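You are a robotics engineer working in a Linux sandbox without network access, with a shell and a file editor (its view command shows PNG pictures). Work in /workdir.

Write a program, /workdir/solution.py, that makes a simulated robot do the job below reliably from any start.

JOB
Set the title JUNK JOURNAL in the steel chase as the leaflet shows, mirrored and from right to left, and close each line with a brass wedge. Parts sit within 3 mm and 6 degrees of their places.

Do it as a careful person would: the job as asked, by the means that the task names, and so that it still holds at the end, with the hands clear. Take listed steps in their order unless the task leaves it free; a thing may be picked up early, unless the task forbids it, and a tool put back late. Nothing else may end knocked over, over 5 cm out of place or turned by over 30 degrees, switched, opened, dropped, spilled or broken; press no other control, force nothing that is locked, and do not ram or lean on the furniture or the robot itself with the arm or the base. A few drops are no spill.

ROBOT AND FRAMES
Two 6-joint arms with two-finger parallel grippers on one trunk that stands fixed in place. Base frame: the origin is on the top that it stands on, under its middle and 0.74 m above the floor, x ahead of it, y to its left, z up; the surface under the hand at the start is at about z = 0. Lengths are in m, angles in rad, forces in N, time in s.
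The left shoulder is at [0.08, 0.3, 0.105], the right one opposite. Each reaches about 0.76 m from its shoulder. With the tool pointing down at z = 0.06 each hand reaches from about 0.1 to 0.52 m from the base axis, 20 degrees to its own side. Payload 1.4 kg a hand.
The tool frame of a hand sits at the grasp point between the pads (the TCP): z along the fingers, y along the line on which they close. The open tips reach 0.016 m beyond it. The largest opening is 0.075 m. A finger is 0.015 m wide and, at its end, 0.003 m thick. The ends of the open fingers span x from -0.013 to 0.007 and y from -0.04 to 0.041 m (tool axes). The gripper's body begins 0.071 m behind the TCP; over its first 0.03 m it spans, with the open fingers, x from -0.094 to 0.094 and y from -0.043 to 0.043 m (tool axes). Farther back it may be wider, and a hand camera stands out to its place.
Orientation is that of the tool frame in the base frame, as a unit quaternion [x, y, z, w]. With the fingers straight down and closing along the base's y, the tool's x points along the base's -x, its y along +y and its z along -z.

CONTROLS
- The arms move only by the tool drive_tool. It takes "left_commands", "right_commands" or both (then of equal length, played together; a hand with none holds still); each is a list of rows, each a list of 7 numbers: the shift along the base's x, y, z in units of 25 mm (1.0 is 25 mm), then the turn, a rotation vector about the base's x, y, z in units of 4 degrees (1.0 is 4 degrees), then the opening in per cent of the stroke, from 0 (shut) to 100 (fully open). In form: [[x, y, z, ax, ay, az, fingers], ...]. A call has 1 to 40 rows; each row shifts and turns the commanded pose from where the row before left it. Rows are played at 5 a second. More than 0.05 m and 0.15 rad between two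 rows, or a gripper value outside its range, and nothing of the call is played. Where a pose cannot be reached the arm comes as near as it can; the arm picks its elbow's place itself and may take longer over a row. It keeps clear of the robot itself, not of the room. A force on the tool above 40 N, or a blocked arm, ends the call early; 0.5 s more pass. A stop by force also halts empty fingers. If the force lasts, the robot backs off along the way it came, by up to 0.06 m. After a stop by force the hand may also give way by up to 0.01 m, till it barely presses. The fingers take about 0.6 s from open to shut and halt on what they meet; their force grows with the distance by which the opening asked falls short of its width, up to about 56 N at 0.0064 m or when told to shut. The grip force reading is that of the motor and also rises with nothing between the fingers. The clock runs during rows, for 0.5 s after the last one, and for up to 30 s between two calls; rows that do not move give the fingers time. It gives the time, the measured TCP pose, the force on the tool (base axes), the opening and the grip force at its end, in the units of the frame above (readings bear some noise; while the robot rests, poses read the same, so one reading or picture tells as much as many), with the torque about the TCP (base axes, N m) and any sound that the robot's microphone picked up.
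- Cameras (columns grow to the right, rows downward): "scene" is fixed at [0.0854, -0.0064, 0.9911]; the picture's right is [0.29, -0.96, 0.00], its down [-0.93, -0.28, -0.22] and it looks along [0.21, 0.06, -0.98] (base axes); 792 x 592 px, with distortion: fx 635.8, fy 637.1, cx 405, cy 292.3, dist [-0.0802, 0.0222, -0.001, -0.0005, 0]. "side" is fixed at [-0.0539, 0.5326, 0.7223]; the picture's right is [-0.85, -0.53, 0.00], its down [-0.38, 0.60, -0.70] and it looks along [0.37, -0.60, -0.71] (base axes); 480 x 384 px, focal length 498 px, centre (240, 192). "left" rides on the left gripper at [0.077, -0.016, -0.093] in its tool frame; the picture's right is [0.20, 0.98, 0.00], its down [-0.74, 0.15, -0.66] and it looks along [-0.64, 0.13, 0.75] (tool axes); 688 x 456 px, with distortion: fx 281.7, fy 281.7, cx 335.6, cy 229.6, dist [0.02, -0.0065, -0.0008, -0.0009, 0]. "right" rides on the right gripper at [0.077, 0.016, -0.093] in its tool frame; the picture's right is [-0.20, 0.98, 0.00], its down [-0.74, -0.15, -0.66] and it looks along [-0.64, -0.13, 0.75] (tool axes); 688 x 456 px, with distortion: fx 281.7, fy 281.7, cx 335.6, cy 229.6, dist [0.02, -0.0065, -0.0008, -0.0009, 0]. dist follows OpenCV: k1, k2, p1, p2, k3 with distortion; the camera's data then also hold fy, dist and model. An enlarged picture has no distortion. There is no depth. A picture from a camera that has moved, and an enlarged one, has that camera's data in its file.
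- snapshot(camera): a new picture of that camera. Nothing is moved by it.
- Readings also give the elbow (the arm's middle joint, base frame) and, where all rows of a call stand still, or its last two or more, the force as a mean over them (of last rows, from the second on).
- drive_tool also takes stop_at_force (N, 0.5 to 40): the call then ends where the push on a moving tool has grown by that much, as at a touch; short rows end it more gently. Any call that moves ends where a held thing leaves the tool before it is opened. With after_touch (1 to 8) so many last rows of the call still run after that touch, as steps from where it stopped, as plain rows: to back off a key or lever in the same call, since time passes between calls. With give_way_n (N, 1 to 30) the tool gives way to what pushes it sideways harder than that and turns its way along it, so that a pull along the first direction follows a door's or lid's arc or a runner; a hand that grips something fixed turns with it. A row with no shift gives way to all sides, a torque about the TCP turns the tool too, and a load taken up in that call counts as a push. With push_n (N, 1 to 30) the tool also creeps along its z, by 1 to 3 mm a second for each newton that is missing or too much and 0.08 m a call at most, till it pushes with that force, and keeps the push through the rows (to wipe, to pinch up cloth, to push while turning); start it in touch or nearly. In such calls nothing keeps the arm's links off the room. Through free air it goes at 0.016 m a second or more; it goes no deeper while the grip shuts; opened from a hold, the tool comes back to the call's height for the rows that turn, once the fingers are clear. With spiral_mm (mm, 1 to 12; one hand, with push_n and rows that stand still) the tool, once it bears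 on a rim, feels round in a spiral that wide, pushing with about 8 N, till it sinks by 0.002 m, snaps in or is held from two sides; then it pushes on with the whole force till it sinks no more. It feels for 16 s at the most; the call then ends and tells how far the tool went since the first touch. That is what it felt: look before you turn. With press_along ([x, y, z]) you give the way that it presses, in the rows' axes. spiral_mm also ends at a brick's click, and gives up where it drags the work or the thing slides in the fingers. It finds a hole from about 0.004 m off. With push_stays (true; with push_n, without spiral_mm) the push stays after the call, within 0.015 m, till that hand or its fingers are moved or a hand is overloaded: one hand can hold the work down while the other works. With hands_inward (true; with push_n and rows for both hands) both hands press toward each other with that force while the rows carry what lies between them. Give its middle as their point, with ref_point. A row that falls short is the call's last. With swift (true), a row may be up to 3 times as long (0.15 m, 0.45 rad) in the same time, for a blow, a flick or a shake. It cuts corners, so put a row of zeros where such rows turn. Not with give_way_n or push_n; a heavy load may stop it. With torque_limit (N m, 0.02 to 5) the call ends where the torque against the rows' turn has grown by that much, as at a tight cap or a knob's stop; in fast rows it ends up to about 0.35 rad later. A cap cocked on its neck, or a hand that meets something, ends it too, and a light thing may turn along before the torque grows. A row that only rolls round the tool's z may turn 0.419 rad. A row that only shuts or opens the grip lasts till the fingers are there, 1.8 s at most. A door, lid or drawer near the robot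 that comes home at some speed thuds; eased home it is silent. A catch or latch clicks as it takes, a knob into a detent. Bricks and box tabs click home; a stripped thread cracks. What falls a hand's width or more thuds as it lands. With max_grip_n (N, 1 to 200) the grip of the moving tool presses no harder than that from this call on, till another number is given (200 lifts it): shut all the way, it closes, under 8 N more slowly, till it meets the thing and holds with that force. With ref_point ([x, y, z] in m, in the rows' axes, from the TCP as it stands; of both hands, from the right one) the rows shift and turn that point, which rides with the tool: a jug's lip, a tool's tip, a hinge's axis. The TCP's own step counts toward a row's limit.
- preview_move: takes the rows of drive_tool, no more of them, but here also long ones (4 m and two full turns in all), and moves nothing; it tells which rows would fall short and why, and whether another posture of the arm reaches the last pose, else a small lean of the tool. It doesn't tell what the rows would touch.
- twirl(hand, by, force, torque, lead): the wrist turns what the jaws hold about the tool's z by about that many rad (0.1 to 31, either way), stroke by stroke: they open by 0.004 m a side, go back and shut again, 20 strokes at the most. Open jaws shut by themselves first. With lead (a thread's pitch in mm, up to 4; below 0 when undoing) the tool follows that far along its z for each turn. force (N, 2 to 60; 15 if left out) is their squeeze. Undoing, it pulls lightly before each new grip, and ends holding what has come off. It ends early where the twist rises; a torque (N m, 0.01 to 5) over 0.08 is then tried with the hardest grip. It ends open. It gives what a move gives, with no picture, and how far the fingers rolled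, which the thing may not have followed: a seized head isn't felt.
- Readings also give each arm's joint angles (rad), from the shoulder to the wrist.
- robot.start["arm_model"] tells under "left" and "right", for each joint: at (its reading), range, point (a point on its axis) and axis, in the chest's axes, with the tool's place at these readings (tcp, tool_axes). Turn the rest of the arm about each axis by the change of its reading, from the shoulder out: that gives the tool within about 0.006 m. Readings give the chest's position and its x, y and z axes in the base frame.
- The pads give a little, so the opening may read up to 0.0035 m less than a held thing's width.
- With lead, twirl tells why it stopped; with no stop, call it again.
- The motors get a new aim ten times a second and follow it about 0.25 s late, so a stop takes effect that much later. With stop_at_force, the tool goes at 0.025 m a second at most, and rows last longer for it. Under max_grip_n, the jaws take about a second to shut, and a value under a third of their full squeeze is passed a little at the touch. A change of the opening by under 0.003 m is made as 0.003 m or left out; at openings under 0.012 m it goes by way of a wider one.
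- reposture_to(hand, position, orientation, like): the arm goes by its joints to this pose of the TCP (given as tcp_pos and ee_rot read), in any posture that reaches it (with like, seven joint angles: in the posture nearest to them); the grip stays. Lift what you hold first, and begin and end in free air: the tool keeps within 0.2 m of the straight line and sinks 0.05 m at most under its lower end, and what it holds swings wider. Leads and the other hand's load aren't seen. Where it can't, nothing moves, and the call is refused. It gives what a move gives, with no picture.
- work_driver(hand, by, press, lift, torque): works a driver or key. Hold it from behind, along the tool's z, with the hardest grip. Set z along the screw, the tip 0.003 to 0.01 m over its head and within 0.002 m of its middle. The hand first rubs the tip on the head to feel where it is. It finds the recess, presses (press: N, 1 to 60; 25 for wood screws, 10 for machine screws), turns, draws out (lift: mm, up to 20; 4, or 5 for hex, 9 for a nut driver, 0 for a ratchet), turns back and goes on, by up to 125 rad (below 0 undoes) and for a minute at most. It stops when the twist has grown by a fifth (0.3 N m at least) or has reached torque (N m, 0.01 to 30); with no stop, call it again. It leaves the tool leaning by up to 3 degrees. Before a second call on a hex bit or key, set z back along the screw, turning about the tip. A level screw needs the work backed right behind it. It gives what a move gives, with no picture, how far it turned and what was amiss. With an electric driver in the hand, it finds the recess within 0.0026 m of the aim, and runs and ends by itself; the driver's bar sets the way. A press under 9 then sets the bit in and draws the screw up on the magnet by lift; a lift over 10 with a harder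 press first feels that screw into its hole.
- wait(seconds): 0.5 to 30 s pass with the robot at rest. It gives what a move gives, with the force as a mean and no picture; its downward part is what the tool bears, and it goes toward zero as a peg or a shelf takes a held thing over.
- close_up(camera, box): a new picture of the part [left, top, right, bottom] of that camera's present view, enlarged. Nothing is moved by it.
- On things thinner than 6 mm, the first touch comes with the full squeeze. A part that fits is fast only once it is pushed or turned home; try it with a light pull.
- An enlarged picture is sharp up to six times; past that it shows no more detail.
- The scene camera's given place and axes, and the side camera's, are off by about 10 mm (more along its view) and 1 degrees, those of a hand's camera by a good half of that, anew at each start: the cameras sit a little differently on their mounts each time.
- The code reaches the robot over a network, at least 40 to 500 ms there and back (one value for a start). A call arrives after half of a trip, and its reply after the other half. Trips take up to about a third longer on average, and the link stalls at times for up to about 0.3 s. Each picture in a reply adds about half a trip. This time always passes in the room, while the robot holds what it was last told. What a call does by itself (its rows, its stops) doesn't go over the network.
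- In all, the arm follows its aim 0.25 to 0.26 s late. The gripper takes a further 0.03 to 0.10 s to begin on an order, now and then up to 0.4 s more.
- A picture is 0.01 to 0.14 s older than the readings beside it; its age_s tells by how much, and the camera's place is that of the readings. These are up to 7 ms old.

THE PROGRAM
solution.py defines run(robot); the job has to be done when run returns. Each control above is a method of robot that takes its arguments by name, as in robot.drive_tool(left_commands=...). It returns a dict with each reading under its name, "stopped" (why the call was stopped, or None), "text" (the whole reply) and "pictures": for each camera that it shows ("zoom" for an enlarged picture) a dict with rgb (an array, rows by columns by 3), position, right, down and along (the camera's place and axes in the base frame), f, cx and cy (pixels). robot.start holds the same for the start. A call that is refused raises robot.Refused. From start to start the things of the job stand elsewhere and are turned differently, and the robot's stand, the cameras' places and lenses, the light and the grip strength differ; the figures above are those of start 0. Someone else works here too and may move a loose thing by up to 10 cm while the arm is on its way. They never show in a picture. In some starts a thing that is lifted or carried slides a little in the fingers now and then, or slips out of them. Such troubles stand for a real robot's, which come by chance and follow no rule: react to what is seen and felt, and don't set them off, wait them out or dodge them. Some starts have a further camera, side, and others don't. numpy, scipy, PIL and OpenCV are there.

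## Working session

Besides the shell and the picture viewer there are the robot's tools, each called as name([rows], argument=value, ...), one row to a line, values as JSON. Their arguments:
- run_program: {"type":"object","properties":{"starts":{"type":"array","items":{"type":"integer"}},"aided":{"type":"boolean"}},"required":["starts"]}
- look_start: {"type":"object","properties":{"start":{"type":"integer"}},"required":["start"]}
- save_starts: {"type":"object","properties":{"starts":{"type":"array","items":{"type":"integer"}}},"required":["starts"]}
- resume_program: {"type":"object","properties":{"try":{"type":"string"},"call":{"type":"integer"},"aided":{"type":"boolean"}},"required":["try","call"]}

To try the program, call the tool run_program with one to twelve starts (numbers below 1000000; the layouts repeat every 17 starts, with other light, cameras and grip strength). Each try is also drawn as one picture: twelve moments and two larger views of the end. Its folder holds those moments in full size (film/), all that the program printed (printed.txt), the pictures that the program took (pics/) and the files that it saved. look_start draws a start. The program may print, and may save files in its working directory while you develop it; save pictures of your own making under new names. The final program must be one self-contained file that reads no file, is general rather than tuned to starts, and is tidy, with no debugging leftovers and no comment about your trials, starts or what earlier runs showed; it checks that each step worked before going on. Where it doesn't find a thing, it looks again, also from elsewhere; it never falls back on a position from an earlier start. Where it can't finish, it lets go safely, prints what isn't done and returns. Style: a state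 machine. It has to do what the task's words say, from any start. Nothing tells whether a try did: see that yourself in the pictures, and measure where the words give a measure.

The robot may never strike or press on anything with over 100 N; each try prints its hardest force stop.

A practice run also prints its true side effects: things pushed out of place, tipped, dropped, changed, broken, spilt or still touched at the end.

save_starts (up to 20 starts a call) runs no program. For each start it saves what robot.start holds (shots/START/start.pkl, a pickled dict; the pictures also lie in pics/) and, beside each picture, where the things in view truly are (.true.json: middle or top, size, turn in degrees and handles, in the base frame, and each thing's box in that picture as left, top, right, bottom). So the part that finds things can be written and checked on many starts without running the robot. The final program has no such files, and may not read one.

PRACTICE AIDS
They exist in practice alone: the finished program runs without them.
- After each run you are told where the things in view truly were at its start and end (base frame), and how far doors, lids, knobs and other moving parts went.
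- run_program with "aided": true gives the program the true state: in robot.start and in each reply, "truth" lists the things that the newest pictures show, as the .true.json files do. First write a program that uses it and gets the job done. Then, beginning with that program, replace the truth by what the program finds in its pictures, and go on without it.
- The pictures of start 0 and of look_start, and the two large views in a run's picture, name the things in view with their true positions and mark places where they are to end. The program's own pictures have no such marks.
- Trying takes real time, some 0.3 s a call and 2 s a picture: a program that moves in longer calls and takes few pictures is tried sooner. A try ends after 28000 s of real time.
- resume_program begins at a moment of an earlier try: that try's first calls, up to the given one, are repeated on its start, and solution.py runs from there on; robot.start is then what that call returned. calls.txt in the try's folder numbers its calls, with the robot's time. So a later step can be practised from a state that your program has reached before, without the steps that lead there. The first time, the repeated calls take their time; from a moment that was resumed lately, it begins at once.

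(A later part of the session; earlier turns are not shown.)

```bash
cd /workdir && cat src/40_chain.py src/50_arm.py src/60_plan.py
```

```text
# ---------------------------------------------------------------- the arm's geometry

JOINTS = [0, 1, 3, 4, 5, 6]

# The hand in its tool frame. A finger is a flat plate with a chisel tip; it widens toward -x, and
# the camera looks at it from +x. Its y is counted from the pad.
PAD = np.array([(6.3, 0, 16), (-6.7, 0, 15.5), (-43.2, 0, -40), (6.3, 0, -40)]) * MM
FINGER_BACK = np.array([(6.6, 3, 15), (6.8, 7.6, -11.5), (6.7, 20.7, -43)]) * MM
FINGER_ROOT = np.array([(7, 0, -66), (7, 26, -66), (7, 26, -53), (-57, 26, -66), (-57, 0, -66)]) * MM
HAND_BODY = np.array([(-92, 45, -71), (-92, -45, -71), (8, 50, -66), (8, -50, -66), (94, 28, -90),
                      (94, -28, -90), (78, 28, -76), (78, -28, -76), (45, 0, -88)]) * MM
FULL_OPENING = 75 * MM


def both_fingers(points, opening):
    return [(points + Y * opening / 2) * [1, sign, 1] for sign in (1, -1)]


def finger_shape():
    """The outline of the fully open fingers as their camera sees it."""
    pieces = []
    for corners, bright, spacing in ((PAD[:3], -Y, 2.5 * MM), (FINGER_BACK, Y, 2 * MM),
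                                     ([PAD[0], PAD[0] + Y * 2.4 * MM], Z, 0.4 * MM)):
        for finger, sign in zip(both_fingers(np.array(corners), FULL_OPENING), (1, -1)):
            points, along = trace(finger, spacing, closed=False)
            pieces.append((points, along, np.tile(bright * [1, sign, 1], (len(points), 1))))
    return FixedShape(Outline(*stack(pieces)), 1 * MM, 0)


FINGERS = finger_shape()


def turned(axis, angle):
    return cv2.Rodrigues(axis * angle)[0]


def cross(a, b):
    return np.array([a[1] * b[2] - a[2] * b[1], a[2] * b[0] - a[0] * b[2], a[0] * b[1] - a[1] * b[0]])


def angle_about(axis, u, v):
    return np.arctan2(axis @ cross(u, v), u @ v - (axis @ u) * (axis @ v))


class Chain:
    """Kinematics of an arm: a swivel, three parallel hinges, and two wrist axes that meet."""

    def __init__(self, model, chest):
        self.home = np.array(model["at"])[JOINTS]
        self.low, self.high = np.array(model["range"])[JOINTS].T
        self.points = np.array(model["point"])[JOINTS] + chest
        self.axes = unit(np.array(model["axis"], float)[JOINTS])
        self.tool = pose(np.array(model["tcp"]) + chest)
        self.tool[:3, :3] = Rotation.from_matrix(np.array(model["tool_axes"]).T).as_matrix()
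        self.wrist = self.points[5] + self.axes[5] * (self.axes[5] @ (self.points[4] - self.points[5]))
        self.wrist_in_tool = carry(inv(self.tool), self.wrist)

    def forward(self, joints):
        T = np.eye(4)
        for axis, point, angle in zip(self.axes, self.points, joints - self.home):
            step = pose(turn=axis * angle)
            step[:3, 3] = point - step[:3, :3] @ point
            T = T @ step
        return T @ self.tool

    def inverse(self, T):
        """The joint angles for a tool pose, limits aside; None if it is too far away."""
        swivel, hinge, _, _, bend, roll = self.axes
        foot, shoulder, elbow, knuckle = self.points[:4]
        wrist = carry(T, self.wrist_in_tool) - foot
        first = angle_about(swivel, self.wrist - foot, wrist)
        back = turned(swivel, -first)
        wrist, rest = back @ wrist + foot, back @ T[:3, :3] @ self.tool[:3, :3].T
        pitch = angle_about(hinge, bend, cross(hinge, rest @ roll) * (bend @ cross(hinge, roll)))
        rest = turned(hinge, -pitch) @ rest
        fifth = angle_about(bend, roll, rest @ roll)
        sixth = angle_about(roll, bend, turned(bend, -fifth) @ rest @ bend)
        span = wrist - turned(hinge, pitch) @ (self.wrist - knuckle) - shoulder
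        upper, fore = elbow - shoulder, knuckle - elbow
        cosine = (span @ span - upper @ upper - fore @ fore) / (2 * norm(upper) * norm(fore))
        if abs(cosine) > 0.98:
            return None
        bent = angle_about(hinge, upper, fore)
        third = np.copysign(np.arccos(cosine), bent) - bent
        second = angle_about(hinge, upper + turned(hinge, third) @ fore, span)
        joints = self.home + [first, second, third, pitch - second - third, fifth, sixth]
        middle = (self.low + self.high) / 2
        return middle + wrap(joints - middle)

    def slack(self, joints):
        return np.min(np.minimum(joints - self.low, self.high - joints))


# ---------------------------------------------------------------- driving and calibrating the arms

SIDES = ("left", "right")
DEAD_BAND = np.array([5, 12, 11, 5, 7, 5]) * 1e-3
TREMOR_SIGNS = np.array([1, 1, -1, 1, 1, 1])
TRAVEL_HEIGHT = 58 * MM


class Interrupted(Exception):
    """A move ended before its last row."""


class Calibration:
    """A Kalman filter for each arm's joint offsets and camera mount, and for the chase's place."""
    CHASE = slice(24, 27)

    def __init__(self):
        arm = [0.015] * 3 + [0.035] * 3 + [0.3 * MM] * 3 + [0.008] * 3
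        self.state = np.zeros(27)
        self.covariance = np.diag(np.square(arm + arm + [0.0] * 3))

    def offsets(self, side):
        return self.state[12 * SIDES.index(side):][:6]

    def mount(self, side):
        return nudge(self.state[12 * SIDES.index(side):][6:12])

    @property
    def chase(self):
        x, y, yaw = self.state[self.CHASE]
        return pose([x, y, 0], Z * yaw)

    def put_chase(self, T, doubt):
        self.state[self.CHASE] = T[0, 3], T[1, 3], yaw_of(T)
        self.covariance[self.CHASE] = self.covariance[:, self.CHASE] = 0
        self.covariance[self.CHASE, self.CHASE] = np.diag(np.square([doubt, doubt, 2 * doubt]))

    def update(self, residual, noise):
        """Moves the state so that residual() shrinks, unless it is too far off to be believed."""
        prior = self.state.copy()
        for _ in range(2):
            here, error, columns = self.state, residual(), []
            for step in np.eye(len(prior)) * 1e-6:
                self.state = here + step
                columns.append((residual() - error) / 1e-6)
            jacobian = np.array(columns).T
            spread = jacobian @ self.covariance @ jacobian.T + np.diag(np.square(noise))
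            surprise = jacobian @ (here - prior) - error
            gain = self.covariance @ jacobian.T @ inv(spread)
            self.state = prior + gain @ surprise
        if surprise @ inv(spread) @ surprise > 50:
            self.state = prior
            return False
        self.covariance -= gain @ spread @ gain.T
        self.covariance += np.diag(np.square(([5e-4] * 6 + [0] * 6) * 2 + [0.2 * MM, 0.2 * MM, 5e-4]))
        return True


class Arm:
    """One arm. All poses are true tool poses as far as the calibration knows them."""

    def __init__(self, robot, side, calibration):
        self.robot, self.side, self.calibration = robot, side, calibration
        self.chain = Chain(robot.start["arm_model"][side], np.array(robot.start["chest position"]))
        self.read(robot.start)
        self.command = self.joints
        self.lag = np.zeros(6)
        self.grip = self.opening
        self.eye = Camera(robot, side)
        self.bracket = inv(self.chain.forward(self.joints)) @ self.eye.reported
        self.is_calibrated = False

    def read(self, reply):
        """Takes the joint angles from the pose reading, which is finer than their own."""
        T = pose(reply[self.side + "_tcp_pos"], Rotation.from_quat(reply[self.side + "_ee_rot"]).as_rotvec())
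        self.joints = self.chain.inverse(T)
        if self.joints is None:
            self.joints = np.array(reply[self.side + "_joint angles"])[JOINTS]
        self.opening = reply[self.side + "_opening"]

    @property
    def tool(self):
        return self.chain.forward(self.joints + self.calibration.offsets(self.side))

    @property
    def camera(self):
        return self.tool @ self.calibration.mount(self.side) @ self.bracket

    def solve(self, T):
        """The joint readings at which the tool has the pose T; None if it is out of reach."""
        joints = self.chain.inverse(T)
        if joints is None:
            return None
        joints = joints - self.calibration.offsets(self.side)
        return joints if self.chain.slack(joints) > 0.02 else None

    def play(self, path, **options):
        """Sends joint waypoints as rows, one waypoint a row."""
        poses = [self.chain.forward(joints) for joints in [self.command, *path]]
        rows = [np.r_[(b[:3, 3] - a[:3, 3]) / 0.025, six_of(b @ inv(a))[3:] / (4 * DEG),
                      np.clip(100 * self.grip / FULL_OPENING, 0, 100)].tolist()
                for a, b in zip(poses, poses[1:])]
        for first in range(0, len(rows), 40):
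            rows_by_name = {self.side + "_commands": rows[first:first + 40]}
            reply = self.robot.drive_tool(**rows_by_name, **options)
            self.read(reply)
            if reply["stopped"] or "out of reach" in reply["text"]:
                self.command, self.lag = self.joints, np.zeros(6)
                raise Interrupted(reply["stopped"] or "out of reach")
        self.command = path[-1]

    def ramp(self, start, end, stride):
        a, b = self.chain.forward(start), self.chain.forward(end)
        step = six_of(inv(a) @ b)
        length = max(norm(step[:3]), 0.22 * norm(step[3:]), 0.25 * np.abs(end - start).max())
        return np.linspace(start, end, int(length / stride) + 2)[1:]

    def reach(self, T):
        joints = self.solve(T)
        if joints is None:
            raise Interrupted("out of reach")
        return joints

    def move(self, T, stride=10 * MM, **options):
        """A short move. Each joint is led by its dead band, so that the tool keeps to the line."""
        start, end = self.joints, self.reach(T)
        lead = self.lag + 0.8 * DEAD_BAND * np.clip((end - start) / 2e-3, -1, 1)
        self.play([start + lead, *(self.ramp(start, end, stride) + lead)], **options)

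    def settle(self, *poses, is_free=True):
        """Glides through near poses and rests at the last. A dying tremor frees the joints from friction."""
        stops = [self.joints, *map(self.reach, poses)]
        path = [joints for a, b in zip(stops, stops[1:]) for joints in self.ramp(a, b, 2.5 * MM)]
        path += stops[-1:] * 12
        left = np.arange(len(path))[::-1]
        tremor = np.outer(np.minimum(0.6 + 0.125 * left, 2.1) * (-1) ** left, DEAD_BAND * TREMOR_SIGNS)
        self.play([*(path + tremor + self.lag), stops[-1] + self.lag])
        if is_free:
            self.lag = np.clip(self.lag + 0.4 * (stops[-1] - self.joints), -0.02, 0.02)

    def set_grip(self, opening, **options):
        self.grip = opening
        self.play([self.command] * 4, **options)

    def look(self, point=None, half=32 * MM, blockers=()):
        """A picture from the hand's camera: the whole of it, or a close-up of a point."""
        self.eye.T = self.camera
        view = self.eye.look(point, half, blockers)
        tip = np.r_[PAD, FINGER_BACK[:2], PAD[1:2] + Y * 3 * MM]
        root = np.r_[PAD[2:], FINGER_BACK[1:], FINGER_ROOT]
        for body in [*both_fingers(tip, self.opening), *both_fingers(root, self.opening), HAND_BODY[:4]]:
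            view.mask(carry(self.tool, body))
        return view

    def find_fingers(self):
        """Corrects the camera's place on the hand by where it sees the open fingers."""
        self.eye.T = self.bracket
        view = self.eye.look()
        guesses = [(FINGERS, pose(unit(view.eye) * k * MM)) for k in range(-24, 25, 2)]
        across = pose(-view.eye) @ view.T
        match = locate(view, guesses, 20 * MM, [7 * MM] * 3 + [0.012] * 3, plane=across)
        if match.support > 0.65:
            self.bracket = inv(match.T) @ self.bracket
        return match.support > 0.65

    def learn_from_chase(self, T):
        """Takes in that the camera sees the chase at T."""
        seen = inv(self.camera) @ T

        def residual():
            return six_of(inv(self.tool) @ self.calibration.chase @ inv(self.camera @ seen) @ self.tool)

        return self.calibration.update(residual, [1.2 * MM] * 3 + [0.4 * DEG] * 3)

    def learn_from_table(self, T):
        """Takes in that the camera sees a part at T which stands upright on the table."""
        seen = inv(self.camera) @ T
        self.calibration.update(lambda: (self.camera @ seen)[2, [0, 1, 3]], [DEG, DEG, 1.5 * MM])


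# ---------------------------------------------------------------- planning

HAND_DOWN = pose(turn=Y * np.pi)
HALF_TURN = pose(turn=Z * np.pi)
GRASP_DEPTH = 11.5 * MM
LEAFLET_SLOPE = 0.6
# The turns that lay a part on its foot, on each of its four sides, and on its face.
RESTS = [pose(turn=turn * np.pi / 2) for turn in (0 * X, X, -X, Y, -Y, 2 * Y)]

Place = namedtuple("Place", "kind line T")
# `hold` is the tool's pose in the part's frame, and `start` the part's pose that it is meant for.
Plan = namedtuple("Plan", "cost arm part start hold width opening goal is_final")


def resting(kind, rest):
    """A part's pose when it lies like that at the origin of a level surface, and the box around it."""
    size = SHAPES[kind].size
    box = np.abs(rest[:3, :3]) @ size
    return pose(Z * box[2] / 2) @ rest @ pose(-Z * size[2] / 2), box


@dataclass(eq=False)
class Part:
    kind: str
    T: np.ndarray

    @property
    def shape(self):
        return SHAPES[self.kind]

    @property
    def box(self):
        return self.T, self.shape.size

    @property
    def centre(self):
        return carry(self.T, Z * BODY / 2)

    @property
    def rest(self):
        return int(np.argmax([rest[2, :3] @ self.T[2, :3] for rest in RESTS]))


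def places_of(line):
    """The parts' places in the chase's frame: side by side, the line centred in its slot."""
    kinds, gap = line.text + WEDGE, 0.2 * MM
    edge = (sum(WIDTH[kind] + gap for kind in kinds) - gap) / 2
    for kind in kinds:
        yield Place(kind, line, pose([edge - WIDTH[kind] / 2, line.y, FLOOR]))
        edge -= WIDTH[kind] + gap


PLACES = [place for line in LINES for place in places_of(line)]


def raised(T, height):
    return pose(Z * height) @ T


def lowest(T, points):
    return carry(T, points)[:, 2].min()


def pad_below(T, level):
    """The corners of the piece of a pad that is lower than a level, for the tool pose T."""
    pad = carry(T, PAD)
    cuts = [a + (b - a) * np.clip((level - a[2]) / max(b[2] - a[2], 1e-6), 0, 0.4)
            for a, b in (pad[[1, 2]], pad[[0, 3]])]
    return np.array([pad[0], pad[1], *cuts])


def holds_for(kind, rest):
    """Tool poses on a resting part: (hold, the width between the pads, cost, fit for the chase)."""
    lying, box = resting(kind, RESTS[rest])
    leans = range(-30, 31, 10) if rest == 0 else range(-60, 61, 10)
    for quarter, lean in product(range(4), leans):
        hold = pose(turn=Z * quarter * np.pi / 2) @ HAND_DOWN @ pose(turn=Y * lean * DEG)
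        top = BODY if rest == 0 else box[2]
        hold[2, 3] = max(top - GRASP_DEPTH - (rest > 0) * 4 * MM, 3 * MM) - lowest(hold, PAD)
        along = quarter % 2
        pad = pad_below(hold, top)[:, along]
        tip = pad[:2].mean()
        hold[along, 3] = -(tip + pad.mean()) / 2
        for_chase = rest == 0 and along == 0
        if for_chase:
            hold[0, 3] = min(hold[0, 3], box[0] / 2 - pad.max())
        off_centre = abs(hold[along, 3] + tip) / box[along]
        cost = (3 if rest == 0 else 0.5) * (lean * DEG) ** 2 + 4 * max(0, off_centre - 0.15)
        yield inv(lying) @ hold, box[1 - along], cost, for_chase


def distance_to_box(points, T, size):
    """How far points lie beside a box; those above it count as far away."""
    local = carry(inv(T), points) - Z * size[2] / 2
    beside = np.abs(local) - size / 2
    distance = norm(np.maximum(beside, 0), axis=1) + np.minimum(beside.max(axis=1), 0)
    top = carry(T, Z * size[2] / 2)[2] + np.abs(T[2, :3]) @ size / 2
    return np.min(distance[points[:, 2] < top + 1 * MM], initial=1)


class Planner:
    """Chooses grasps and paths that keep the hands off the leaflets, the posts and other things."""
    FAR_EDGE = 0.47

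    def __init__(self, arms):
        self.arms = arms
        self.posts = [(np.zeros(2), 0.055, 0.07), (np.zeros(2), 0.03, 0.3)]
        self.posts += [(arm.chain.points[0, :2], 0.058, 0.17) for arm in arms]
        self.bulk = np.vstack([HAND_BODY, *both_fingers(FINGER_ROOT, 40 * MM)])

    def room(self, arm, T, far_edge):
        """The hand's least distance from the leaflets and posts, and the way that leads off them."""
        wrist = carry(T, arm.chain.wrist_in_tool)
        outward = unit((wrist - arm.chain.points[0]) * [1, 1, 0])
        points = np.vstack([carry(T, np.r_[self.bulk, PAD]), wrist + 0.09 * outward - 0.03 * Z])
        gaps = [(np.min(far_edge + LEAFLET_SLOPE * points[:, 2] - points[:, 0]), -X)]
        for centre, radius, height in self.posts:
            away = points[points[:, 2] < height, :2] - centre
            if len(away):
                gaps.append((norm(away, axis=1).min() - radius, np.r_[unit(T[:2, 3] - centre), 0]))
        return min(gaps, key=lambda gap: gap[0])

    def above(self, T):
        """The tool pose over T from which it is safe to travel with a part in the hand."""
        return raised(T, max(0, TRAVEL_HEIGHT - lowest(T, np.r_[self.bulk, PAD])))

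    def cost(self, arm, T):
        """How awkward it is to work at a tool pose; infinite if it can't be done."""
        if lowest(T, self.bulk) < 28 * MM or lowest(T, PAD) < 2 * MM:
            return np.inf
        postures = [arm.solve(T), arm.solve(self.above(T))]
        if any(joints is None for joints in postures):
            return np.inf
        slack = min(map(arm.chain.slack, postures))
        gap, _ = self.room(arm, T, max(self.FAR_EDGE, T[0, 3] + 0.035))
        if slack < 0.05 or gap < -8 * MM:
            return np.inf
        return 6 * max(0, 0.15 - slack) + 100 * max(0, 15 * MM - gap)

    def opening_for(self, T, width, boxes):
        """The widest opening with which the fingers come down beside other things, and its cost."""
        pad = pad_below(T, lowest(T, PAD) + 15 * MM)
        outline = carry(inv(T), np.vstack([trace(pad, 3 * MM)[0], pad]))
        boxes = [box for box in boxes if norm(box[0][:2, 3] - T[:2, 3]) < 0.14 + norm(box[1]) / 2]
        if any(distance_to_box(carry(T, self.bulk) - 8 * MM * Z, *box) < 0.03 for box in boxes):
            return width, np.inf
        for play in (8 * MM, 6 * MM, 4 * MM, 2.5 * MM):
            fingers = np.vstack([np.vstack(both_fingers(outline + Y * thick, width + 2 * play))
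                                 for thick in (0, 5 * MM)])
            gap = min((distance_to_box(carry(T, fingers), *box) for box in boxes), default=1)
            if gap > play / 2:
                break
        return width + 2 * play, 50 * (8 * MM - play) + 600 * max(0, 1 * MM - gap)

    def plans(self, part, goal, boxes, spots):
        """Ways to bring a part to its goal, or else to a spot from which it is easier to do."""
        starts = [part.T, part.T @ HALF_TURN] if part.kind in SYMMETRIC else [part.T]
        picks = []
        for arm, start in product(self.arms, starts):
            for hold, width, cost, for_chase in holds_for(part.kind, Part(part.kind, start).rest):
                cost += self.cost(arm, start @ hold)
                if cost < np.inf:
                    opening, squeeze = self.opening_for(start @ hold, width, boxes)
                    picks.append(Plan(cost + squeeze, arm, part, start, hold, width, opening, goal, for_chase))
        plans = [pick._replace(cost=pick.cost + self.cost(pick.arm, goal @ pick.hold))
                 for pick in picks if pick.is_final]
        if min((plan.cost for plan in plans), default=np.inf) > 2.5:
            plans += self.detours(part, picks, goal, spots)
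        return [plan for plan in plans if plan.cost < np.inf]

    def detours(self, part, picks, goal, spots):
        """Plans that put the part down again: turned, nearer to an arm, or tipped toward upright."""
        puts = sorted(((cost + self.cost(arm, goal @ hold), arm, hold) for arm in self.arms
                       for hold, _, cost, for_chase in holds_for(part.kind, 0) if for_chase),
                      key=lambda put: put[0])[:4]
        for rest in RESTS[1:5] if part.rest == 5 else RESTS[:1]:
            lying, _ = resting(part.kind, rest)
            able = sorted((pick for pick in picks if lowest(lying @ pick.hold, self.bulk) > 28 * MM),
                          key=lambda pick: pick.cost)[:8]
            for spot, yaw in product(spots, np.arange(12) * 30 * DEG):
                stop = pose(spot, Z * yaw) @ lying
                onward = 2.5 + 2 * (norm(spot - part.T[:3, 3]) + norm(spot - goal[:3, 3]))
                if part.rest < 5:
                    onward += min(cost + self.cost(arm, stop @ hold) for cost, arm, hold in puts)
                for pick in able if onward < np.inf else ():
                    yield pick._replace(cost=pick.cost + onward + self.cost(pick.arm, stop @ pick.hold),
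                                        goal=stop, is_final=False)

    def viewpoints(self, arm, point, count):
        """Up to `count` tool poses from which the hand's camera sees a point, from all round it."""
        found = []
        for yaw in np.arange(12) * 30 * DEG:
            options = []
            for lean, distance in product((0, 15, -15, 30, 45), (0.11, 0.15, 0.2, 0.27)):
                T = pose(point, Z * yaw) @ HAND_DOWN @ pose(turn=Y * lean * DEG) @ pose(-Z * distance)
                if lowest(T, np.r_[self.bulk, PAD]) > TRAVEL_HEIGHT + 20 * MM:
                    options.append((self.cost(arm, T) + 10 * distance + abs(lean) * DEG, T))
            cost, T = min(options, key=lambda option: option[0])
            if cost < 3.6:
                found.append(T)
        found.sort(key=lambda T: arm.solve(T)[5])
        return [found[k] for k in np.unique(np.linspace(0, len(found) - 1, count).round().astype(int)) if found]

    def route(self, arm, T):
        """Waypoints from where the arm is to T, bent around whatever the plain way would come near."""
        path = arm.ramp(arm.joints, arm.reach(T), 20 * MM)
        waypoints = [arm.command]
        for k, joints in enumerate(path[:-1]):
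            between = arm.chain.forward(joints + arm.calibration.offsets(arm.side))
            gap, way = self.room(arm, between, self.FAR_EDGE)
            freedom = min(k + 1, len(path) - 1 - k) * 25 * MM
            bent = arm.solve(self.above(pose(way * np.clip(15 * MM - gap, 0, freedom)) @ between))
            waypoints.append((joints if bent is None else bent) + arm.lag)
        waypoints.append(path[-1] + arm.lag)
        return [joints for a, b in zip(waypoints, waypoints[1:]) for joints in arm.ramp(a, b, 30 * MM)]
```

```bash
cd /workdir && cat src/70_job.py
```

```text
# ---------------------------------------------------------------- the job

PARKS = (1.5, 1.05, 1.9)
ASIDE = 4 * MM
SURE = 0.72
LIKELY = 0.6
UNSLIPPED = [0.02 * MM, 0.3 * MM, 0.02 * MM, 0.05 * DEG, 0.05 * DEG, 0.05 * DEG]
SLIPPED = [3 * MM, 0.1 * MM, 5 * MM, 0.1 * DEG, 30 * DEG, 0.1 * DEG]
ON_TABLE = [5 * MM, 5 * MM, 6 * MM, 2 * DEG, 2 * DEG, 6 * DEG]


class Setback(Exception):
    """A step didn't work; the state machine goes on with the state that is named."""

    def __init__(self, reason, state):
        super().__init__(reason)
        self.state = state


def is_within(error, *limits):
    """Whether an error of position and turn keeps to limits in millimetres and degrees."""
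    return all(abs(value) < limit * scale for value, limit, scale in zip(error, limits, [MM] * 3 + [DEG] * 3))


def identify(view, point, kinds):
    """The part that stands upright near a point, or None."""
    guesses = [(SHAPES[kind], pose(point * [1, 1, 0], Z * yaw * DEG))
               for kind in kinds for yaw in range(0, 180 if kind in SYMMETRIC else 360, 10)]
    matches = [refine(view, shape, T, ON_TABLE) for _, shape, T in search(view, guesses, 14 * MM)[:8]]
    matches = [match for match in matches if match.support > SURE and match.seen > 0.5]
    return max(matches, key=lambda match: match.support + 0.2 * (match.shape.kind != WEDGE), default=None)


class Typesetter:
    """The state machine. Each state is a method that returns the next state."""

    def __init__(self, robot):
        self.robot = robot
        self.calibration = Calibration()
        self.arms = [Arm(robot, side, self.calibration) for side in SIDES]
        self.cameras = [Camera(robot, name) for name in ("scene", "side") if name in robot.start["pictures"]]
        self.planner = Planner(self.arms)
        self.chase = None
        self.loose = []
        self.clutter = []
        self.seated = {}
        self.plan = None
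        self.held = None
        self.setbacks = Counter()

    def run(self):
        state = self.find_chase
        while state and self.setbacks[self.place] < 12:
            try:
                state = state()
            except Setback as setback:
                print(f"{state.__name__}: {setback}")
                self.setbacks[self.place] += 1
                state = setback.state
            except (Interrupted, self.robot.Refused) as error:
                print(f"{state.__name__}: {error}")
                self.setbacks[self.place] += 1
                state = self.recover
        self.finish()

    # What is known

    @property
    def place(self):
        """The number of the first place that is still empty."""
        return next((k for k in range(len(PLACES)) if k not in self.seated), None)

    @property
    def missing(self):
        needed = Counter(place.kind for k, place in enumerate(PLACES) if k not in self.seated)
        return needed - Counter(part.kind for part in self.loose)

    def boxes(self, but=None):
        """The boxes of all known parts."""
        boxes = [part.box for part in self.loose if part is not but]
        return boxes + [(self.chase @ T, SHAPES[PLACES[k].kind].size) for k, T in self.seated.items()]

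    def obstacles(self, but=None):
        return self.boxes(but) + [(self.chase, CHASE_SIZE)]

    def free_spots(self, part):
        """Clear places on the table, between the arms and the chase, to put a part down on."""
        things = [other.centre for other in self.loose if other is not part] + self.clutter
        grid = [np.array([x, y, 0]) for x in np.arange(0.18, 0.4, 0.035)
                for y in self.chase[1, 3] * 0.7 + np.arange(-0.21, 0.22, 0.035)]
        free = [spot for spot in [part.T[:3, 3] * [1, 1, 0], *grid]
                if all(norm((spot - thing)[:2]) > 60 * MM for thing in things)
                and distance_to_box(spot[None], self.chase, CHASE_SIZE) > 45 * MM]
        spots = []
        for spot in sorted(free, key=lambda spot: norm(spot - part.centre) + norm(spot - [0.24, spot[1], 0])):
            if all(norm(spot - other) > 0.08 for other in spots):
                spots.append(spot)
        return spots[:7]

    # Moves and looks that several states share

    def travel(self, arm, T):
        clear = self.planner.above(arm.tool)
        if clear[2, 3] > arm.tool[2, 3] + 10 * MM:
            arm.move(clear)
        arm.play(self.planner.route(arm, T))

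    def park(self, arm, angle=PARKS[0]):
        swivel = arm.chain.points[0] * [1, 1, 0]
        T = pose(swivel, Z * np.sign(swivel[1]) * angle) @ pose([0.24, 0, 0.13]) @ HAND_DOWN
        if norm(arm.tool[:3, 3] - T[:3, 3]) > 0.04:
            self.travel(arm, T)

    def take_turn(self, arm):
        """Gives the room over the table to one arm."""
        for other in self.arms:
            if other is not arm:
                self.park(other)
        self.arm = arm

    def blockers(self):
        if self.held is None:
            return self.boxes()
        return self.boxes() + [(self.arm.tool @ self.held, self.plan.part.shape.size)]

    def sight_chase(self):
        """Finds the chase with the working hand's camera and learns from it."""
        arm, expected = self.arm, self.calibration.chase
        self.chase = expected
        view = arm.look(blockers=self.blockers())
        spread = [10 * MM] * 3 + [3 * DEG] * 3
        match = locate(view, turns_of(CHASE, expected, range(-8, 9, 2)), 50 * MM, spread)
        if merit_of(match) < LIKELY:
            match = locate(view, turns_of(CHASE, expected, range(0, 360, 3)), 0.15, spread)
        if merit_of(match) < LIKELY:
            return False
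        seen = inv(arm.camera) @ match.T
        if not arm.learn_from_chase(match.T):
            self.calibration.put_chase(match.T, 10 * MM)
        self.chase = arm.camera @ seen
        return True

    def sight_part(self, radius, half=32 * MM):
        """Finds the part that is to be picked near where it is expected."""
        part = self.plan.part
        view = self.arm.look(part.centre, half, self.obstacles(part))
        match = locate(view, turns_of(part.shape, part.T, range(-10, 11, 5)), radius, ON_TABLE)
        if merit_of(match) < LIKELY:
            self.loose.remove(part)
            raise Setback(f"{part.kind} isn't where it was seen", self.survey)
        part.T = match.T
        return view

    def look_at_held(self):
        """A close-up of the held part, and how well the part agrees with the way it is thought to sit."""
        tool = self.arm.tool
        view = self.arm.look(carry(tool @ self.held, Z * BODY / 2), 50 * MM, self.obstacles())
        return view, refine(view, HeldShape(self.plan.part.shape, self.held), tool, UNSLIPPED)

    def measure_slip(self):
        """Between the pads the part lies in shadow, so a new pose counts only if it fits clearly better."""
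        view, kept = self.look_at_held()
        tool = self.arm.tool
        guesses = [(kept.shape, tool @ pose(Z * depth * MM, Y * turn * DEG))
                   for turn in range(-45, 46, 5) for depth in (0, 6)]
        across = pose(tool[:3, 3] - view.eye) @ view.T
        fits = [refine(view, shape, T, SLIPPED, prior=tool) for _, shape, T in search(view, guesses, 8 * MM, across)[:5]]
        best = max(fits, key=lambda fit: fit.support * fit.seen)
        if best.support * best.seen < (kept.support + 0.15) * kept.seen:
            best = kept
        self.held = inv(tool) @ best.T @ self.held
        self.grip_support = best.support

    def in_chase(self, view, T):
        """Fits the chase to a close-up of a part at T, and returns the part's pose in the chase."""
        view.blockers = self.boxes(self.plan.part) + [(T, self.plan.part.shape.size)]
        match = refine(view, CHASE, self.chase, [1.5 * MM] * 3 + [0.25 * DEG] * 3)
        if match.support < LIKELY:
            raise Setback("the chase isn't where it was seen", self.recover)
        self.chase = match.T
        return inv(self.chase) @ T

    def steer(self, *aims):
        """Glides the held part through poses in the chase's frame. Returns how far off the last it is."""
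        self.arm.settle(*(self.chase @ aim @ inv(self.held) for aim in aims), is_free=aims[-1][2, 3] > RIM)
        view, kept = self.look_at_held()
        if kept.support < 0.5 * self.grip_support:
            raise Setback("the part has shifted in the fingers", self.recover)
        return six_of(inv(aims[-1]) @ self.in_chase(view, self.arm.tool @ self.held))

    # States

    def find_chase(self):
        guesses = [(CHASE, pose([0.38, -0.1, 0], Z * yaw * DEG)) for yaw in range(0, 360, 4)]
        for angle in PARKS:
            for arm in self.arms:
                self.park(arm, angle)
            for camera in self.cameras:
                match = locate(camera.look(), guesses, 0.45, [0.02] * 5 + [0.1], tries=4, grain=3 * MM)
                if merit_of(match) > SURE:
                    self.calibration.put_chase(match.T, 25 * MM)
                    self.chase = self.calibration.chase
                    self.arm = min(self.arms, key=lambda arm: norm(arm.chain.points[0] - self.chase[:3, 3]))
                    return self.calibrate
        raise Setback("the chase isn't seen", self.find_chase)

    def calibrate(self):
        arm = self.arm
        self.take_turn(arm)
        arm.set_grip(FULL_OPENING)
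        has_fingers = arm.find_fingers()
        sightings = 0
        views = self.planner.viewpoints(arm, self.chase[:3, 3], 5)
        for T in views:
            self.travel(arm, T)
            has_fingers = has_fingers or arm.find_fingers()
            sightings += self.sight_chase()
        if views and not sightings:
            raise Setback("the hand's camera doesn't see the chase", self.find_chase)
        arm.is_calibrated = True
        return self.choose if self.loose else self.survey

    def survey(self):
        self.known, self.loose = self.loose, []
        for angle in PARKS:
            for arm in self.arms:
                self.park(arm, angle)
            for camera in self.cameras:
                self.align(camera)
                self.search_with(camera)
                if not self.missing:
                    return self.choose
        return self.choose

    def align(self, camera):
        """Corrects a fixed camera's pose by where it sees the chase."""
        self.chase = self.calibration.chase
        if camera.T is camera.reported:
            view = camera.look(self.chase[:3, 3], 0.16, self.boxes())
            match = locate(view, turns_of(CHASE, self.chase, range(-4, 5, 2)), 60 * MM, [0.02] * 6)
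            if merit_of(match) > SURE:
                camera.T = self.chase @ inv(match.T) @ camera.T

    def search_with(self, camera):
        middle = self.chase[:3, 3]
        blobs = [point for point in blobs_in(camera.look(), middle, 0.5) if 0.05 < point[0] < 0.62][:30]
        for point in blobs:
            if not self.missing:
                return
            if any(norm((point - T[:3, 3])[:2]) < 20 * MM for T, _ in self.boxes()):
                continue
            known = [part for part in self.known if norm((point - part.centre)[:2]) < 10 * MM]
            match = None if known else identify(camera.look(point), point, WIDTH)
            self.loose += known[:1]
            if match:
                self.loose.append(Part(match.shape.kind, upright(match.T)))

    def choose(self):
        if self.place is None:
            return self.inspect
        place = PLACES[self.place]
        self.chase = self.calibration.chase
        plans = [plan for part in self.loose if part.kind == place.kind
                 for plan in self.planner.plans(part, self.chase @ place.T, self.obstacles(part),
                                                self.free_spots(part))]
        if not plans:
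            raise Setback(f"no {place.kind} is in reach", self.survey)
        self.plan = min(plans, key=lambda plan: plan.cost)
        self.plan.part.T = self.plan.start
        self.take_turn(self.plan.arm)
        return self.approach if self.arm.is_calibrated else self.calibrate

    def approach(self):
        arm, plan, part = self.arm, self.plan, self.plan.part
        arm.grip = plan.opening
        self.travel(arm, self.planner.above(part.T @ plan.hold))
        self.sight_part(20 * MM, 45 * MM)
        seen = inv(arm.camera) @ part.T
        arm.learn_from_table(part.T)
        part.T = arm.camera @ seen
        return self.grasp

    def grasp(self):
        arm, plan, part = self.arm, self.plan, self.plan.part
        gate = GRASP_DEPTH + 8 * MM
        arm.move(raised(part.T @ plan.hold, gate))
        if plan.opening < plan.width + 15 * MM:
            arm.settle(raised(part.T @ plan.hold, gate))
            self.sight_part(6 * MM)
        for _ in range(4):
            arm.settle(part.T @ plan.hold)
            self.sight_part(6 * MM)
            if is_within((part.T @ plan.hold - arm.tool)[:3, 3], 1.6, 1.6, 2.2):
                break
        error = six_of(inv(arm.tool) @ part.T @ plan.hold)
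        self.held = nudge(error * [1, 0, 1, 0, 1, 0]) @ inv(plan.hold)
        self.loose.remove(part)
        arm.set_grip(0)
        if not -4.5 * MM < arm.opening - plan.width < 2 * MM:
            raise Setback("the fingers didn't close on the part", self.recover)
        return self.carry if plan.is_final else self.set_down

    def carry(self):
        aim = pose(-X * ASIDE) @ PLACES[self.place].T
        self.travel(self.arm, self.planner.above(self.calibration.chase @ aim @ inv(self.held)))
        if not self.sight_chase():
            raise Setback("the chase isn't seen", self.recover)
        self.measure_slip()
        return self.align_over_slot

    def aim(self, back, z):
        """The held part's place, or a pose `back` from its neighbour as far as the slot allows."""
        place = PLACES[self.place]
        x = place.T[0, 3] + 0.2 * MM * (place.kind != WEDGE)
        last = (WIDTH[place.kind] / 2 - place.line.half_length + 1.2 * MM) if z < RIM + 5 * MM else -1
        return pose([max(x - back, min(x, last)), place.line.y, z])

    def align_over_slot(self):
        aims = [self.aim(ASIDE, FLOOR + BODY + 8 * MM), self.aim(ASIDE, RIM + 6 * MM)]
        for _ in range(6):
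            if is_within(self.steer(*aims, self.aim(ASIDE, RIM + 3.5 * MM)), 1.0, 0.7, 3.5, 2.5, 2.5, 1.5):
                return self.insert
            aims = []
        raise Setback("the part doesn't come in line with the slot", self.recover)

    def insert(self):
        aims = [self.aim(ASIDE, FLOOR + 2 * MM), self.aim(0, FLOOR + 1 * MM)]
        for _ in range(4):
            error = self.steer(*aims, self.aim(0, FLOOR - 1 * MM))
            if is_within(error, 0.9, 1.3, 2.5, 4, 4, 4):
                return self.check
            aims = [self.aim(0, FLOOR + 1 * MM)]
        raise Setback("the part doesn't go home", self.recover)

    def release(self):
        arm = self.arm
        part = Part(self.plan.part.kind, arm.tool @ self.held)
        self.held = None
        arm.set_grip(self.plan.width + 8 * MM)
        arm.move(raised(arm.tool, 25 * MM), stride=5 * MM)
        self.loose.append(part)
        self.plan = self.plan._replace(part=part)
        return part

    def check(self):
        part = self.release()
        view = self.sight_part(6 * MM, 50 * MM)
        T = self.in_chase(view, part.T)
        if abs(T[2, 3] - FLOOR) < 3 * MM:
            ray = carry(T, Z * BODY) - carry(inv(self.chase), view.eye)
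            T = pose(ray * (FLOOR - T[2, 3]) / ray[2]) @ T
        error = six_of(inv(PLACES[self.place].T) @ T)
        if not is_within(error, 2, 1.6, 2.5, 4, 4, 4):
            raise Setback(f"{part.kind} doesn't sit in its place", self.choose)
        self.loose.remove(part)
        self.seated[self.place] = T
        return self.choose

    def set_down(self):
        T = self.plan.goal @ inv(self.held)
        self.travel(self.arm, self.planner.above(T))
        self.measure_slip()
        T = self.plan.goal @ inv(self.held)
        self.arm.move(raised(T, 4 * MM))
        self.arm.settle(raised(T, -1.5 * MM), is_free=False)
        part = self.release()
        self.sight_part(8 * MM)
        part.T = upright(part.T)
        return self.choose

    def recover(self):
        arm = self.arm
        if self.held is not None and abs(arm.opening - self.plan.width) < 4.5 * MM:
            return self.carry if self.plan.is_final else self.set_down
        self.held = None
        arm.set_grip(max(arm.opening + 6 * MM, 20 * MM))
        return self.survey

    def inspect(self):
        return None

    def finish(self):
        for arm in self.arms:
            self.park(arm)
        print("Not done:", [PLACES[k].kind for k in range(len(PLACES)) if k not in self.seated])


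def run(robot):
    Typesetter(robot).run()
```

```bash
cd /workdir && cat wrap.py ov.py && ls runs && ls runs/018*/ | head -50; nproc; free -g
```

```text
"""dev wrapper: logs states, matches and moves; saves overlays"""
import sys,time,os,pickle,traceback
sys.path.insert(0,'/workdir')
import typeset as ts, numpy as np, cv2
from typeset import MM,DEG,inv,six_of
np.set_printoptions(precision=1,suppress=True,linewidth=200)
LOG=open('log.txt','w',buffering=1)
S=dict(job=None,n=0,t=0,view=None,calls=0,truth=None)
def log(*a): print('%6.1f'%S['t'],*a,file=LOG)
def mmdeg(T): d=six_of(T);return np.r_[d[:3]*1e3,d[3:]/DEG]
def wrap(obj,name,after=None,before=None):
    f=getattr(obj,name)
    def g(*a,**k):
        if before: before(*a,**k)
        r=f(*a,**k)
        if after: after(r,*a,**k)
        return r
    g.__name__=name
    setattr(obj,name,g)
class Robot:
    def __init__(s,r): s.r=r;s.start=r.start;s.Refused=r.Refused
    def __getattr__(s,n):
        f=getattr(s.r,n)
        def g(**k):
            r=f(**k);S['calls']+=1;S['reply']=r if 'time' in r else S.get('reply');S['t']=r.get('time',S['t'])
            if r.get('truth'): S['truth']=r['truth']
            if r.get('stopped'): log('STOPPED',r['stopped'])
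            if 'heard' in r['text'] or 'sound' in r['text']: log('SOUND',[l for l in r['text'].split('\n') if 'heard' in l or 'sound' in l])
            if r.get('pictures'): S['pic']=list(r['pictures'].values())[0]
            return r
        return g
def kind(s): return 'h'+s.shape.kind if hasattr(s,'held') else getattr(s,'kind','C')
def truth_near(p):
    T=[t for t in S['truth'] or [] if 'letter' in t['name'] or 'wedge' in t['name']]
    if not T: return ''
    t=min(T,key=lambda t:np.linalg.norm(np.array(t['centre'])-p));return 'TRUE %s %s yaw %s tilt %s'%(t['name'][6:9],t['centre'],t['yaw'],t['tilt'])
def flush():
    v=S['view']
    if v is None: return
    im=np.ascontiguousarray(v.raw['rgb'][:,:,::-1]).copy()
    best={}
    for m in v.matches:
        k=id(m.shape)
        if k not in best or ts.merit_of(m)>=ts.merit_of(best[k]): best[k]=m
    ms=sorted(best.values(),key=lambda m:-ts.merit_of(m))[:2]
    for m,col in zip(ms,((0,0,255),(255,0,0))):
        for u in v.project(v.edges_of(m.shape,m.T).points):
            cv2.circle(im,(int(u[0]*16),int(u[1]*16)),14,col,-1,cv2.LINE_AA,4)
    t='%d %s '%(v.n,v.state)+' '.join('%s %.2f/%.2f'%(kind(m.shape),m.support,m.seen) for m in ms)
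    cv2.putText(im,t,(3,18),0,.6,(0,0,0),4);cv2.putText(im,t,(3,18),0,.6,(255,255,255),1)
    cv2.imwrite('ov/%03d.jpg'%v.n,im);log('   pic',t,'call',v.call)
    if KEEP: pickle.dump(dict(tool=S['job'].arm.tool,held=S['job'].held,pic=v.raw,T=v.T,masked=np.packbits(v.masked),blockers=v.blockers,matches=[(kind(m.shape),m.T,m.support) for m in v.matches]),open('ov/%03d.pkl'%v.n,'wb'))
    S['view']=None
KEEP=True
def looked(v,*a,**k):
    flush();S['n']+=1;v.n=S['n'];v.matches=[];v.state=S.get('state');v.raw=S['pic'];v.call=S['calls'];S['view']=v
def install():
    os.makedirs('ov',exist_ok=True)
    wrap(ts.Camera,'look',looked)
    wrap(ts,'refine',lambda m,v,*a,**k:v.matches.append(m))
    J=ts.Typesetter
    for n in 'find_chase calibrate survey choose approach grasp carry align_over_slot insert check set_down recover inspect finish examine sweep let_go nudge'.split():
        if hasattr(J,n):
            def before(j,n=n,*a,**k):
                flush();S['state']=n;S['job']=j;log('==',n,j.place,j.arm.side,'cpu %.0f'%time.process_time(),'call',S['calls'])
            wrap(J,n,before=before)
    def chose(r,j):
        p=j.plan
        if p and r.__name__!='inspect': log('plan',p.part.kind,p.arm.side,'cost %.1f'%p.cost,'final' if p.is_final else 'detour to %s'%mmdeg(p.goal),'from',mmdeg(p.start),'hold',mmdeg(inv(ts.HAND_DOWN)@p.hold),'open %.0f'%(p.opening*1e3))
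    wrap(J,'choose',chose)
    wrap(J,'survey',lambda r,j:(flush(),log('loose',[(p.kind,p.rest,*np.round(p.T[:2,3]*1e3).astype(int).tolist(),round(ts.yaw_of(p.T)/DEG)) for p in j.loose],'missing',dict(j.missing))))
    wrap(J,'sight_chase',lambda r,j:(flush(),log('chase',r,mmdeg(j.chase),'ekf',mmdeg(j.calibration.chase)[[0,1,5]],'off',j.calibration.offsets(j.arm.side)*1e3,mmdeg(j.calibration.mount(j.arm.side)))))
    wrap(J,'sight_part',lambda r,j,*a,**k:(flush(),log('part',mmdeg(j.plan.part.T),'hold err',mmdeg(inv(j.plan.part.T@j.plan.hold)@j.arm.tool))))
    def slip(r,j):
        ms=S['view'].matches;b=max(ms[1:],key=lambda m:m.support*m.seen);t=j.arm.tool
        log('held',mmdeg(j.held@j.plan.hold),'kept %.2f/%.2f'%(ms[0].support,ms[0].seen),'free %.2f/%.2f'%(b.support,b.seen),mmdeg(inv(t)@b.T),'SLIP' if j.grip_support!=ms[0].support else '','open %.1f'%(j.arm.opening*1e3),truth_near((t@j.held)[:3,3]))
    wrap(J,'measure_slip',slip)
    wrap(J,'in_chase',lambda r,j,*a:(flush(),log('seating',mmdeg(r))))
    wrap(J,'steer',before=lambda j,*a,**k:log('steer to',mmdeg(a[-1])[:3]))
    wrap(J,'check',lambda r,j:log('SEATED',[(ts.PLACES[k].kind,mmdeg(inv(ts.PLACES[k].T)@T)) for k,T in j.seated.items()][-1:]))
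    def moved(name):
        def f(r,a,*x,**k): T=x[0] if name=='move' else x[-1];log('  ',name,'err',np.r_[(a.tool-T)[:3,3]*1e3,mmdeg(inv(T)@a.tool)[3:]],'F',np.array(S['reply'][a.side+'_force']),'lag',a.lag*1e3)
        return f
    wrap(ts.Arm,'move',moved('move'),lambda *a,**k:flush());wrap(ts.Arm,'settle',moved('settle'),lambda *a,**k:flush())
    wrap(ts.Arm,'set_grip',lambda r,a,*x,**k:log('   grip %.1f force %.1f'%(a.opening*1e3,S['reply'][a.side+'_grasp_force'])))
    wrap(ts.Arm,'find_fingers',lambda r,a:log('fingers',r,mmdeg(a.bracket)))
    import builtins
    ts.print=lambda *a:(log('PRINT',*a),builtins.print(*a))
def run(robot,hook=None):
    install()
    if hook: hook()
    try: ts.run(Robot(robot))
    except Exception: log(traceback.format_exc());traceback.print_exc()
    flush();print('robot time %.0f cpu %.0f pics %d calls %d'%(S['t'],time.process_time(),S['n'],S['calls']))
import sys,cv2,glob,numpy as np
run=sorted(glob.glob('runs/'+sys.argv[1]+'*'))[-1]
ims=[cv2.imread('%s/ov/%03d.jpg'%(run,int(n))) for n in sys.argv[2:]]
n=2 if len(ims)<=4 else 3
w=688 if n==2 else 600
ims=[cv2.resize(i,(w,int(w*i.shape[0]/i.shape[1])),interpolation=cv2.INTER_AREA) for i in ims]
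from dbg import sheet
sheet(ims,'ov',min(n,len(ims)))
002_start1
003_start0
004_start5
005_start5
007_start5
008_start22
009_start22
010_start22
010_start42
011_start5
012_start5
013_start0
013_start5
014_start5
015_start5
016_start5
017_start0
017_start5
018_start0
018_start2
018_start5
018_start6
runs/018_start0/:
calls.txt
film
film.png
log.txt
ov
pics
printed.txt
solution.py

runs/018_start2/:
calls.txt
film
film.png
log.txt
ov
pics
printed.txt
solution.py

runs/018_start5/:
calls.txt
film
film.png
log.txt
ov
pics
printed.txt
solution.py

runs/018_start6/:
calls.txt
film
film.png
log.txt
ov
pics
printed.txt
solution.py
2
               total        used        free      shared  buff/cache   available
Mem:               3           0           2           0           1           3
Swap:              0           0           0
```

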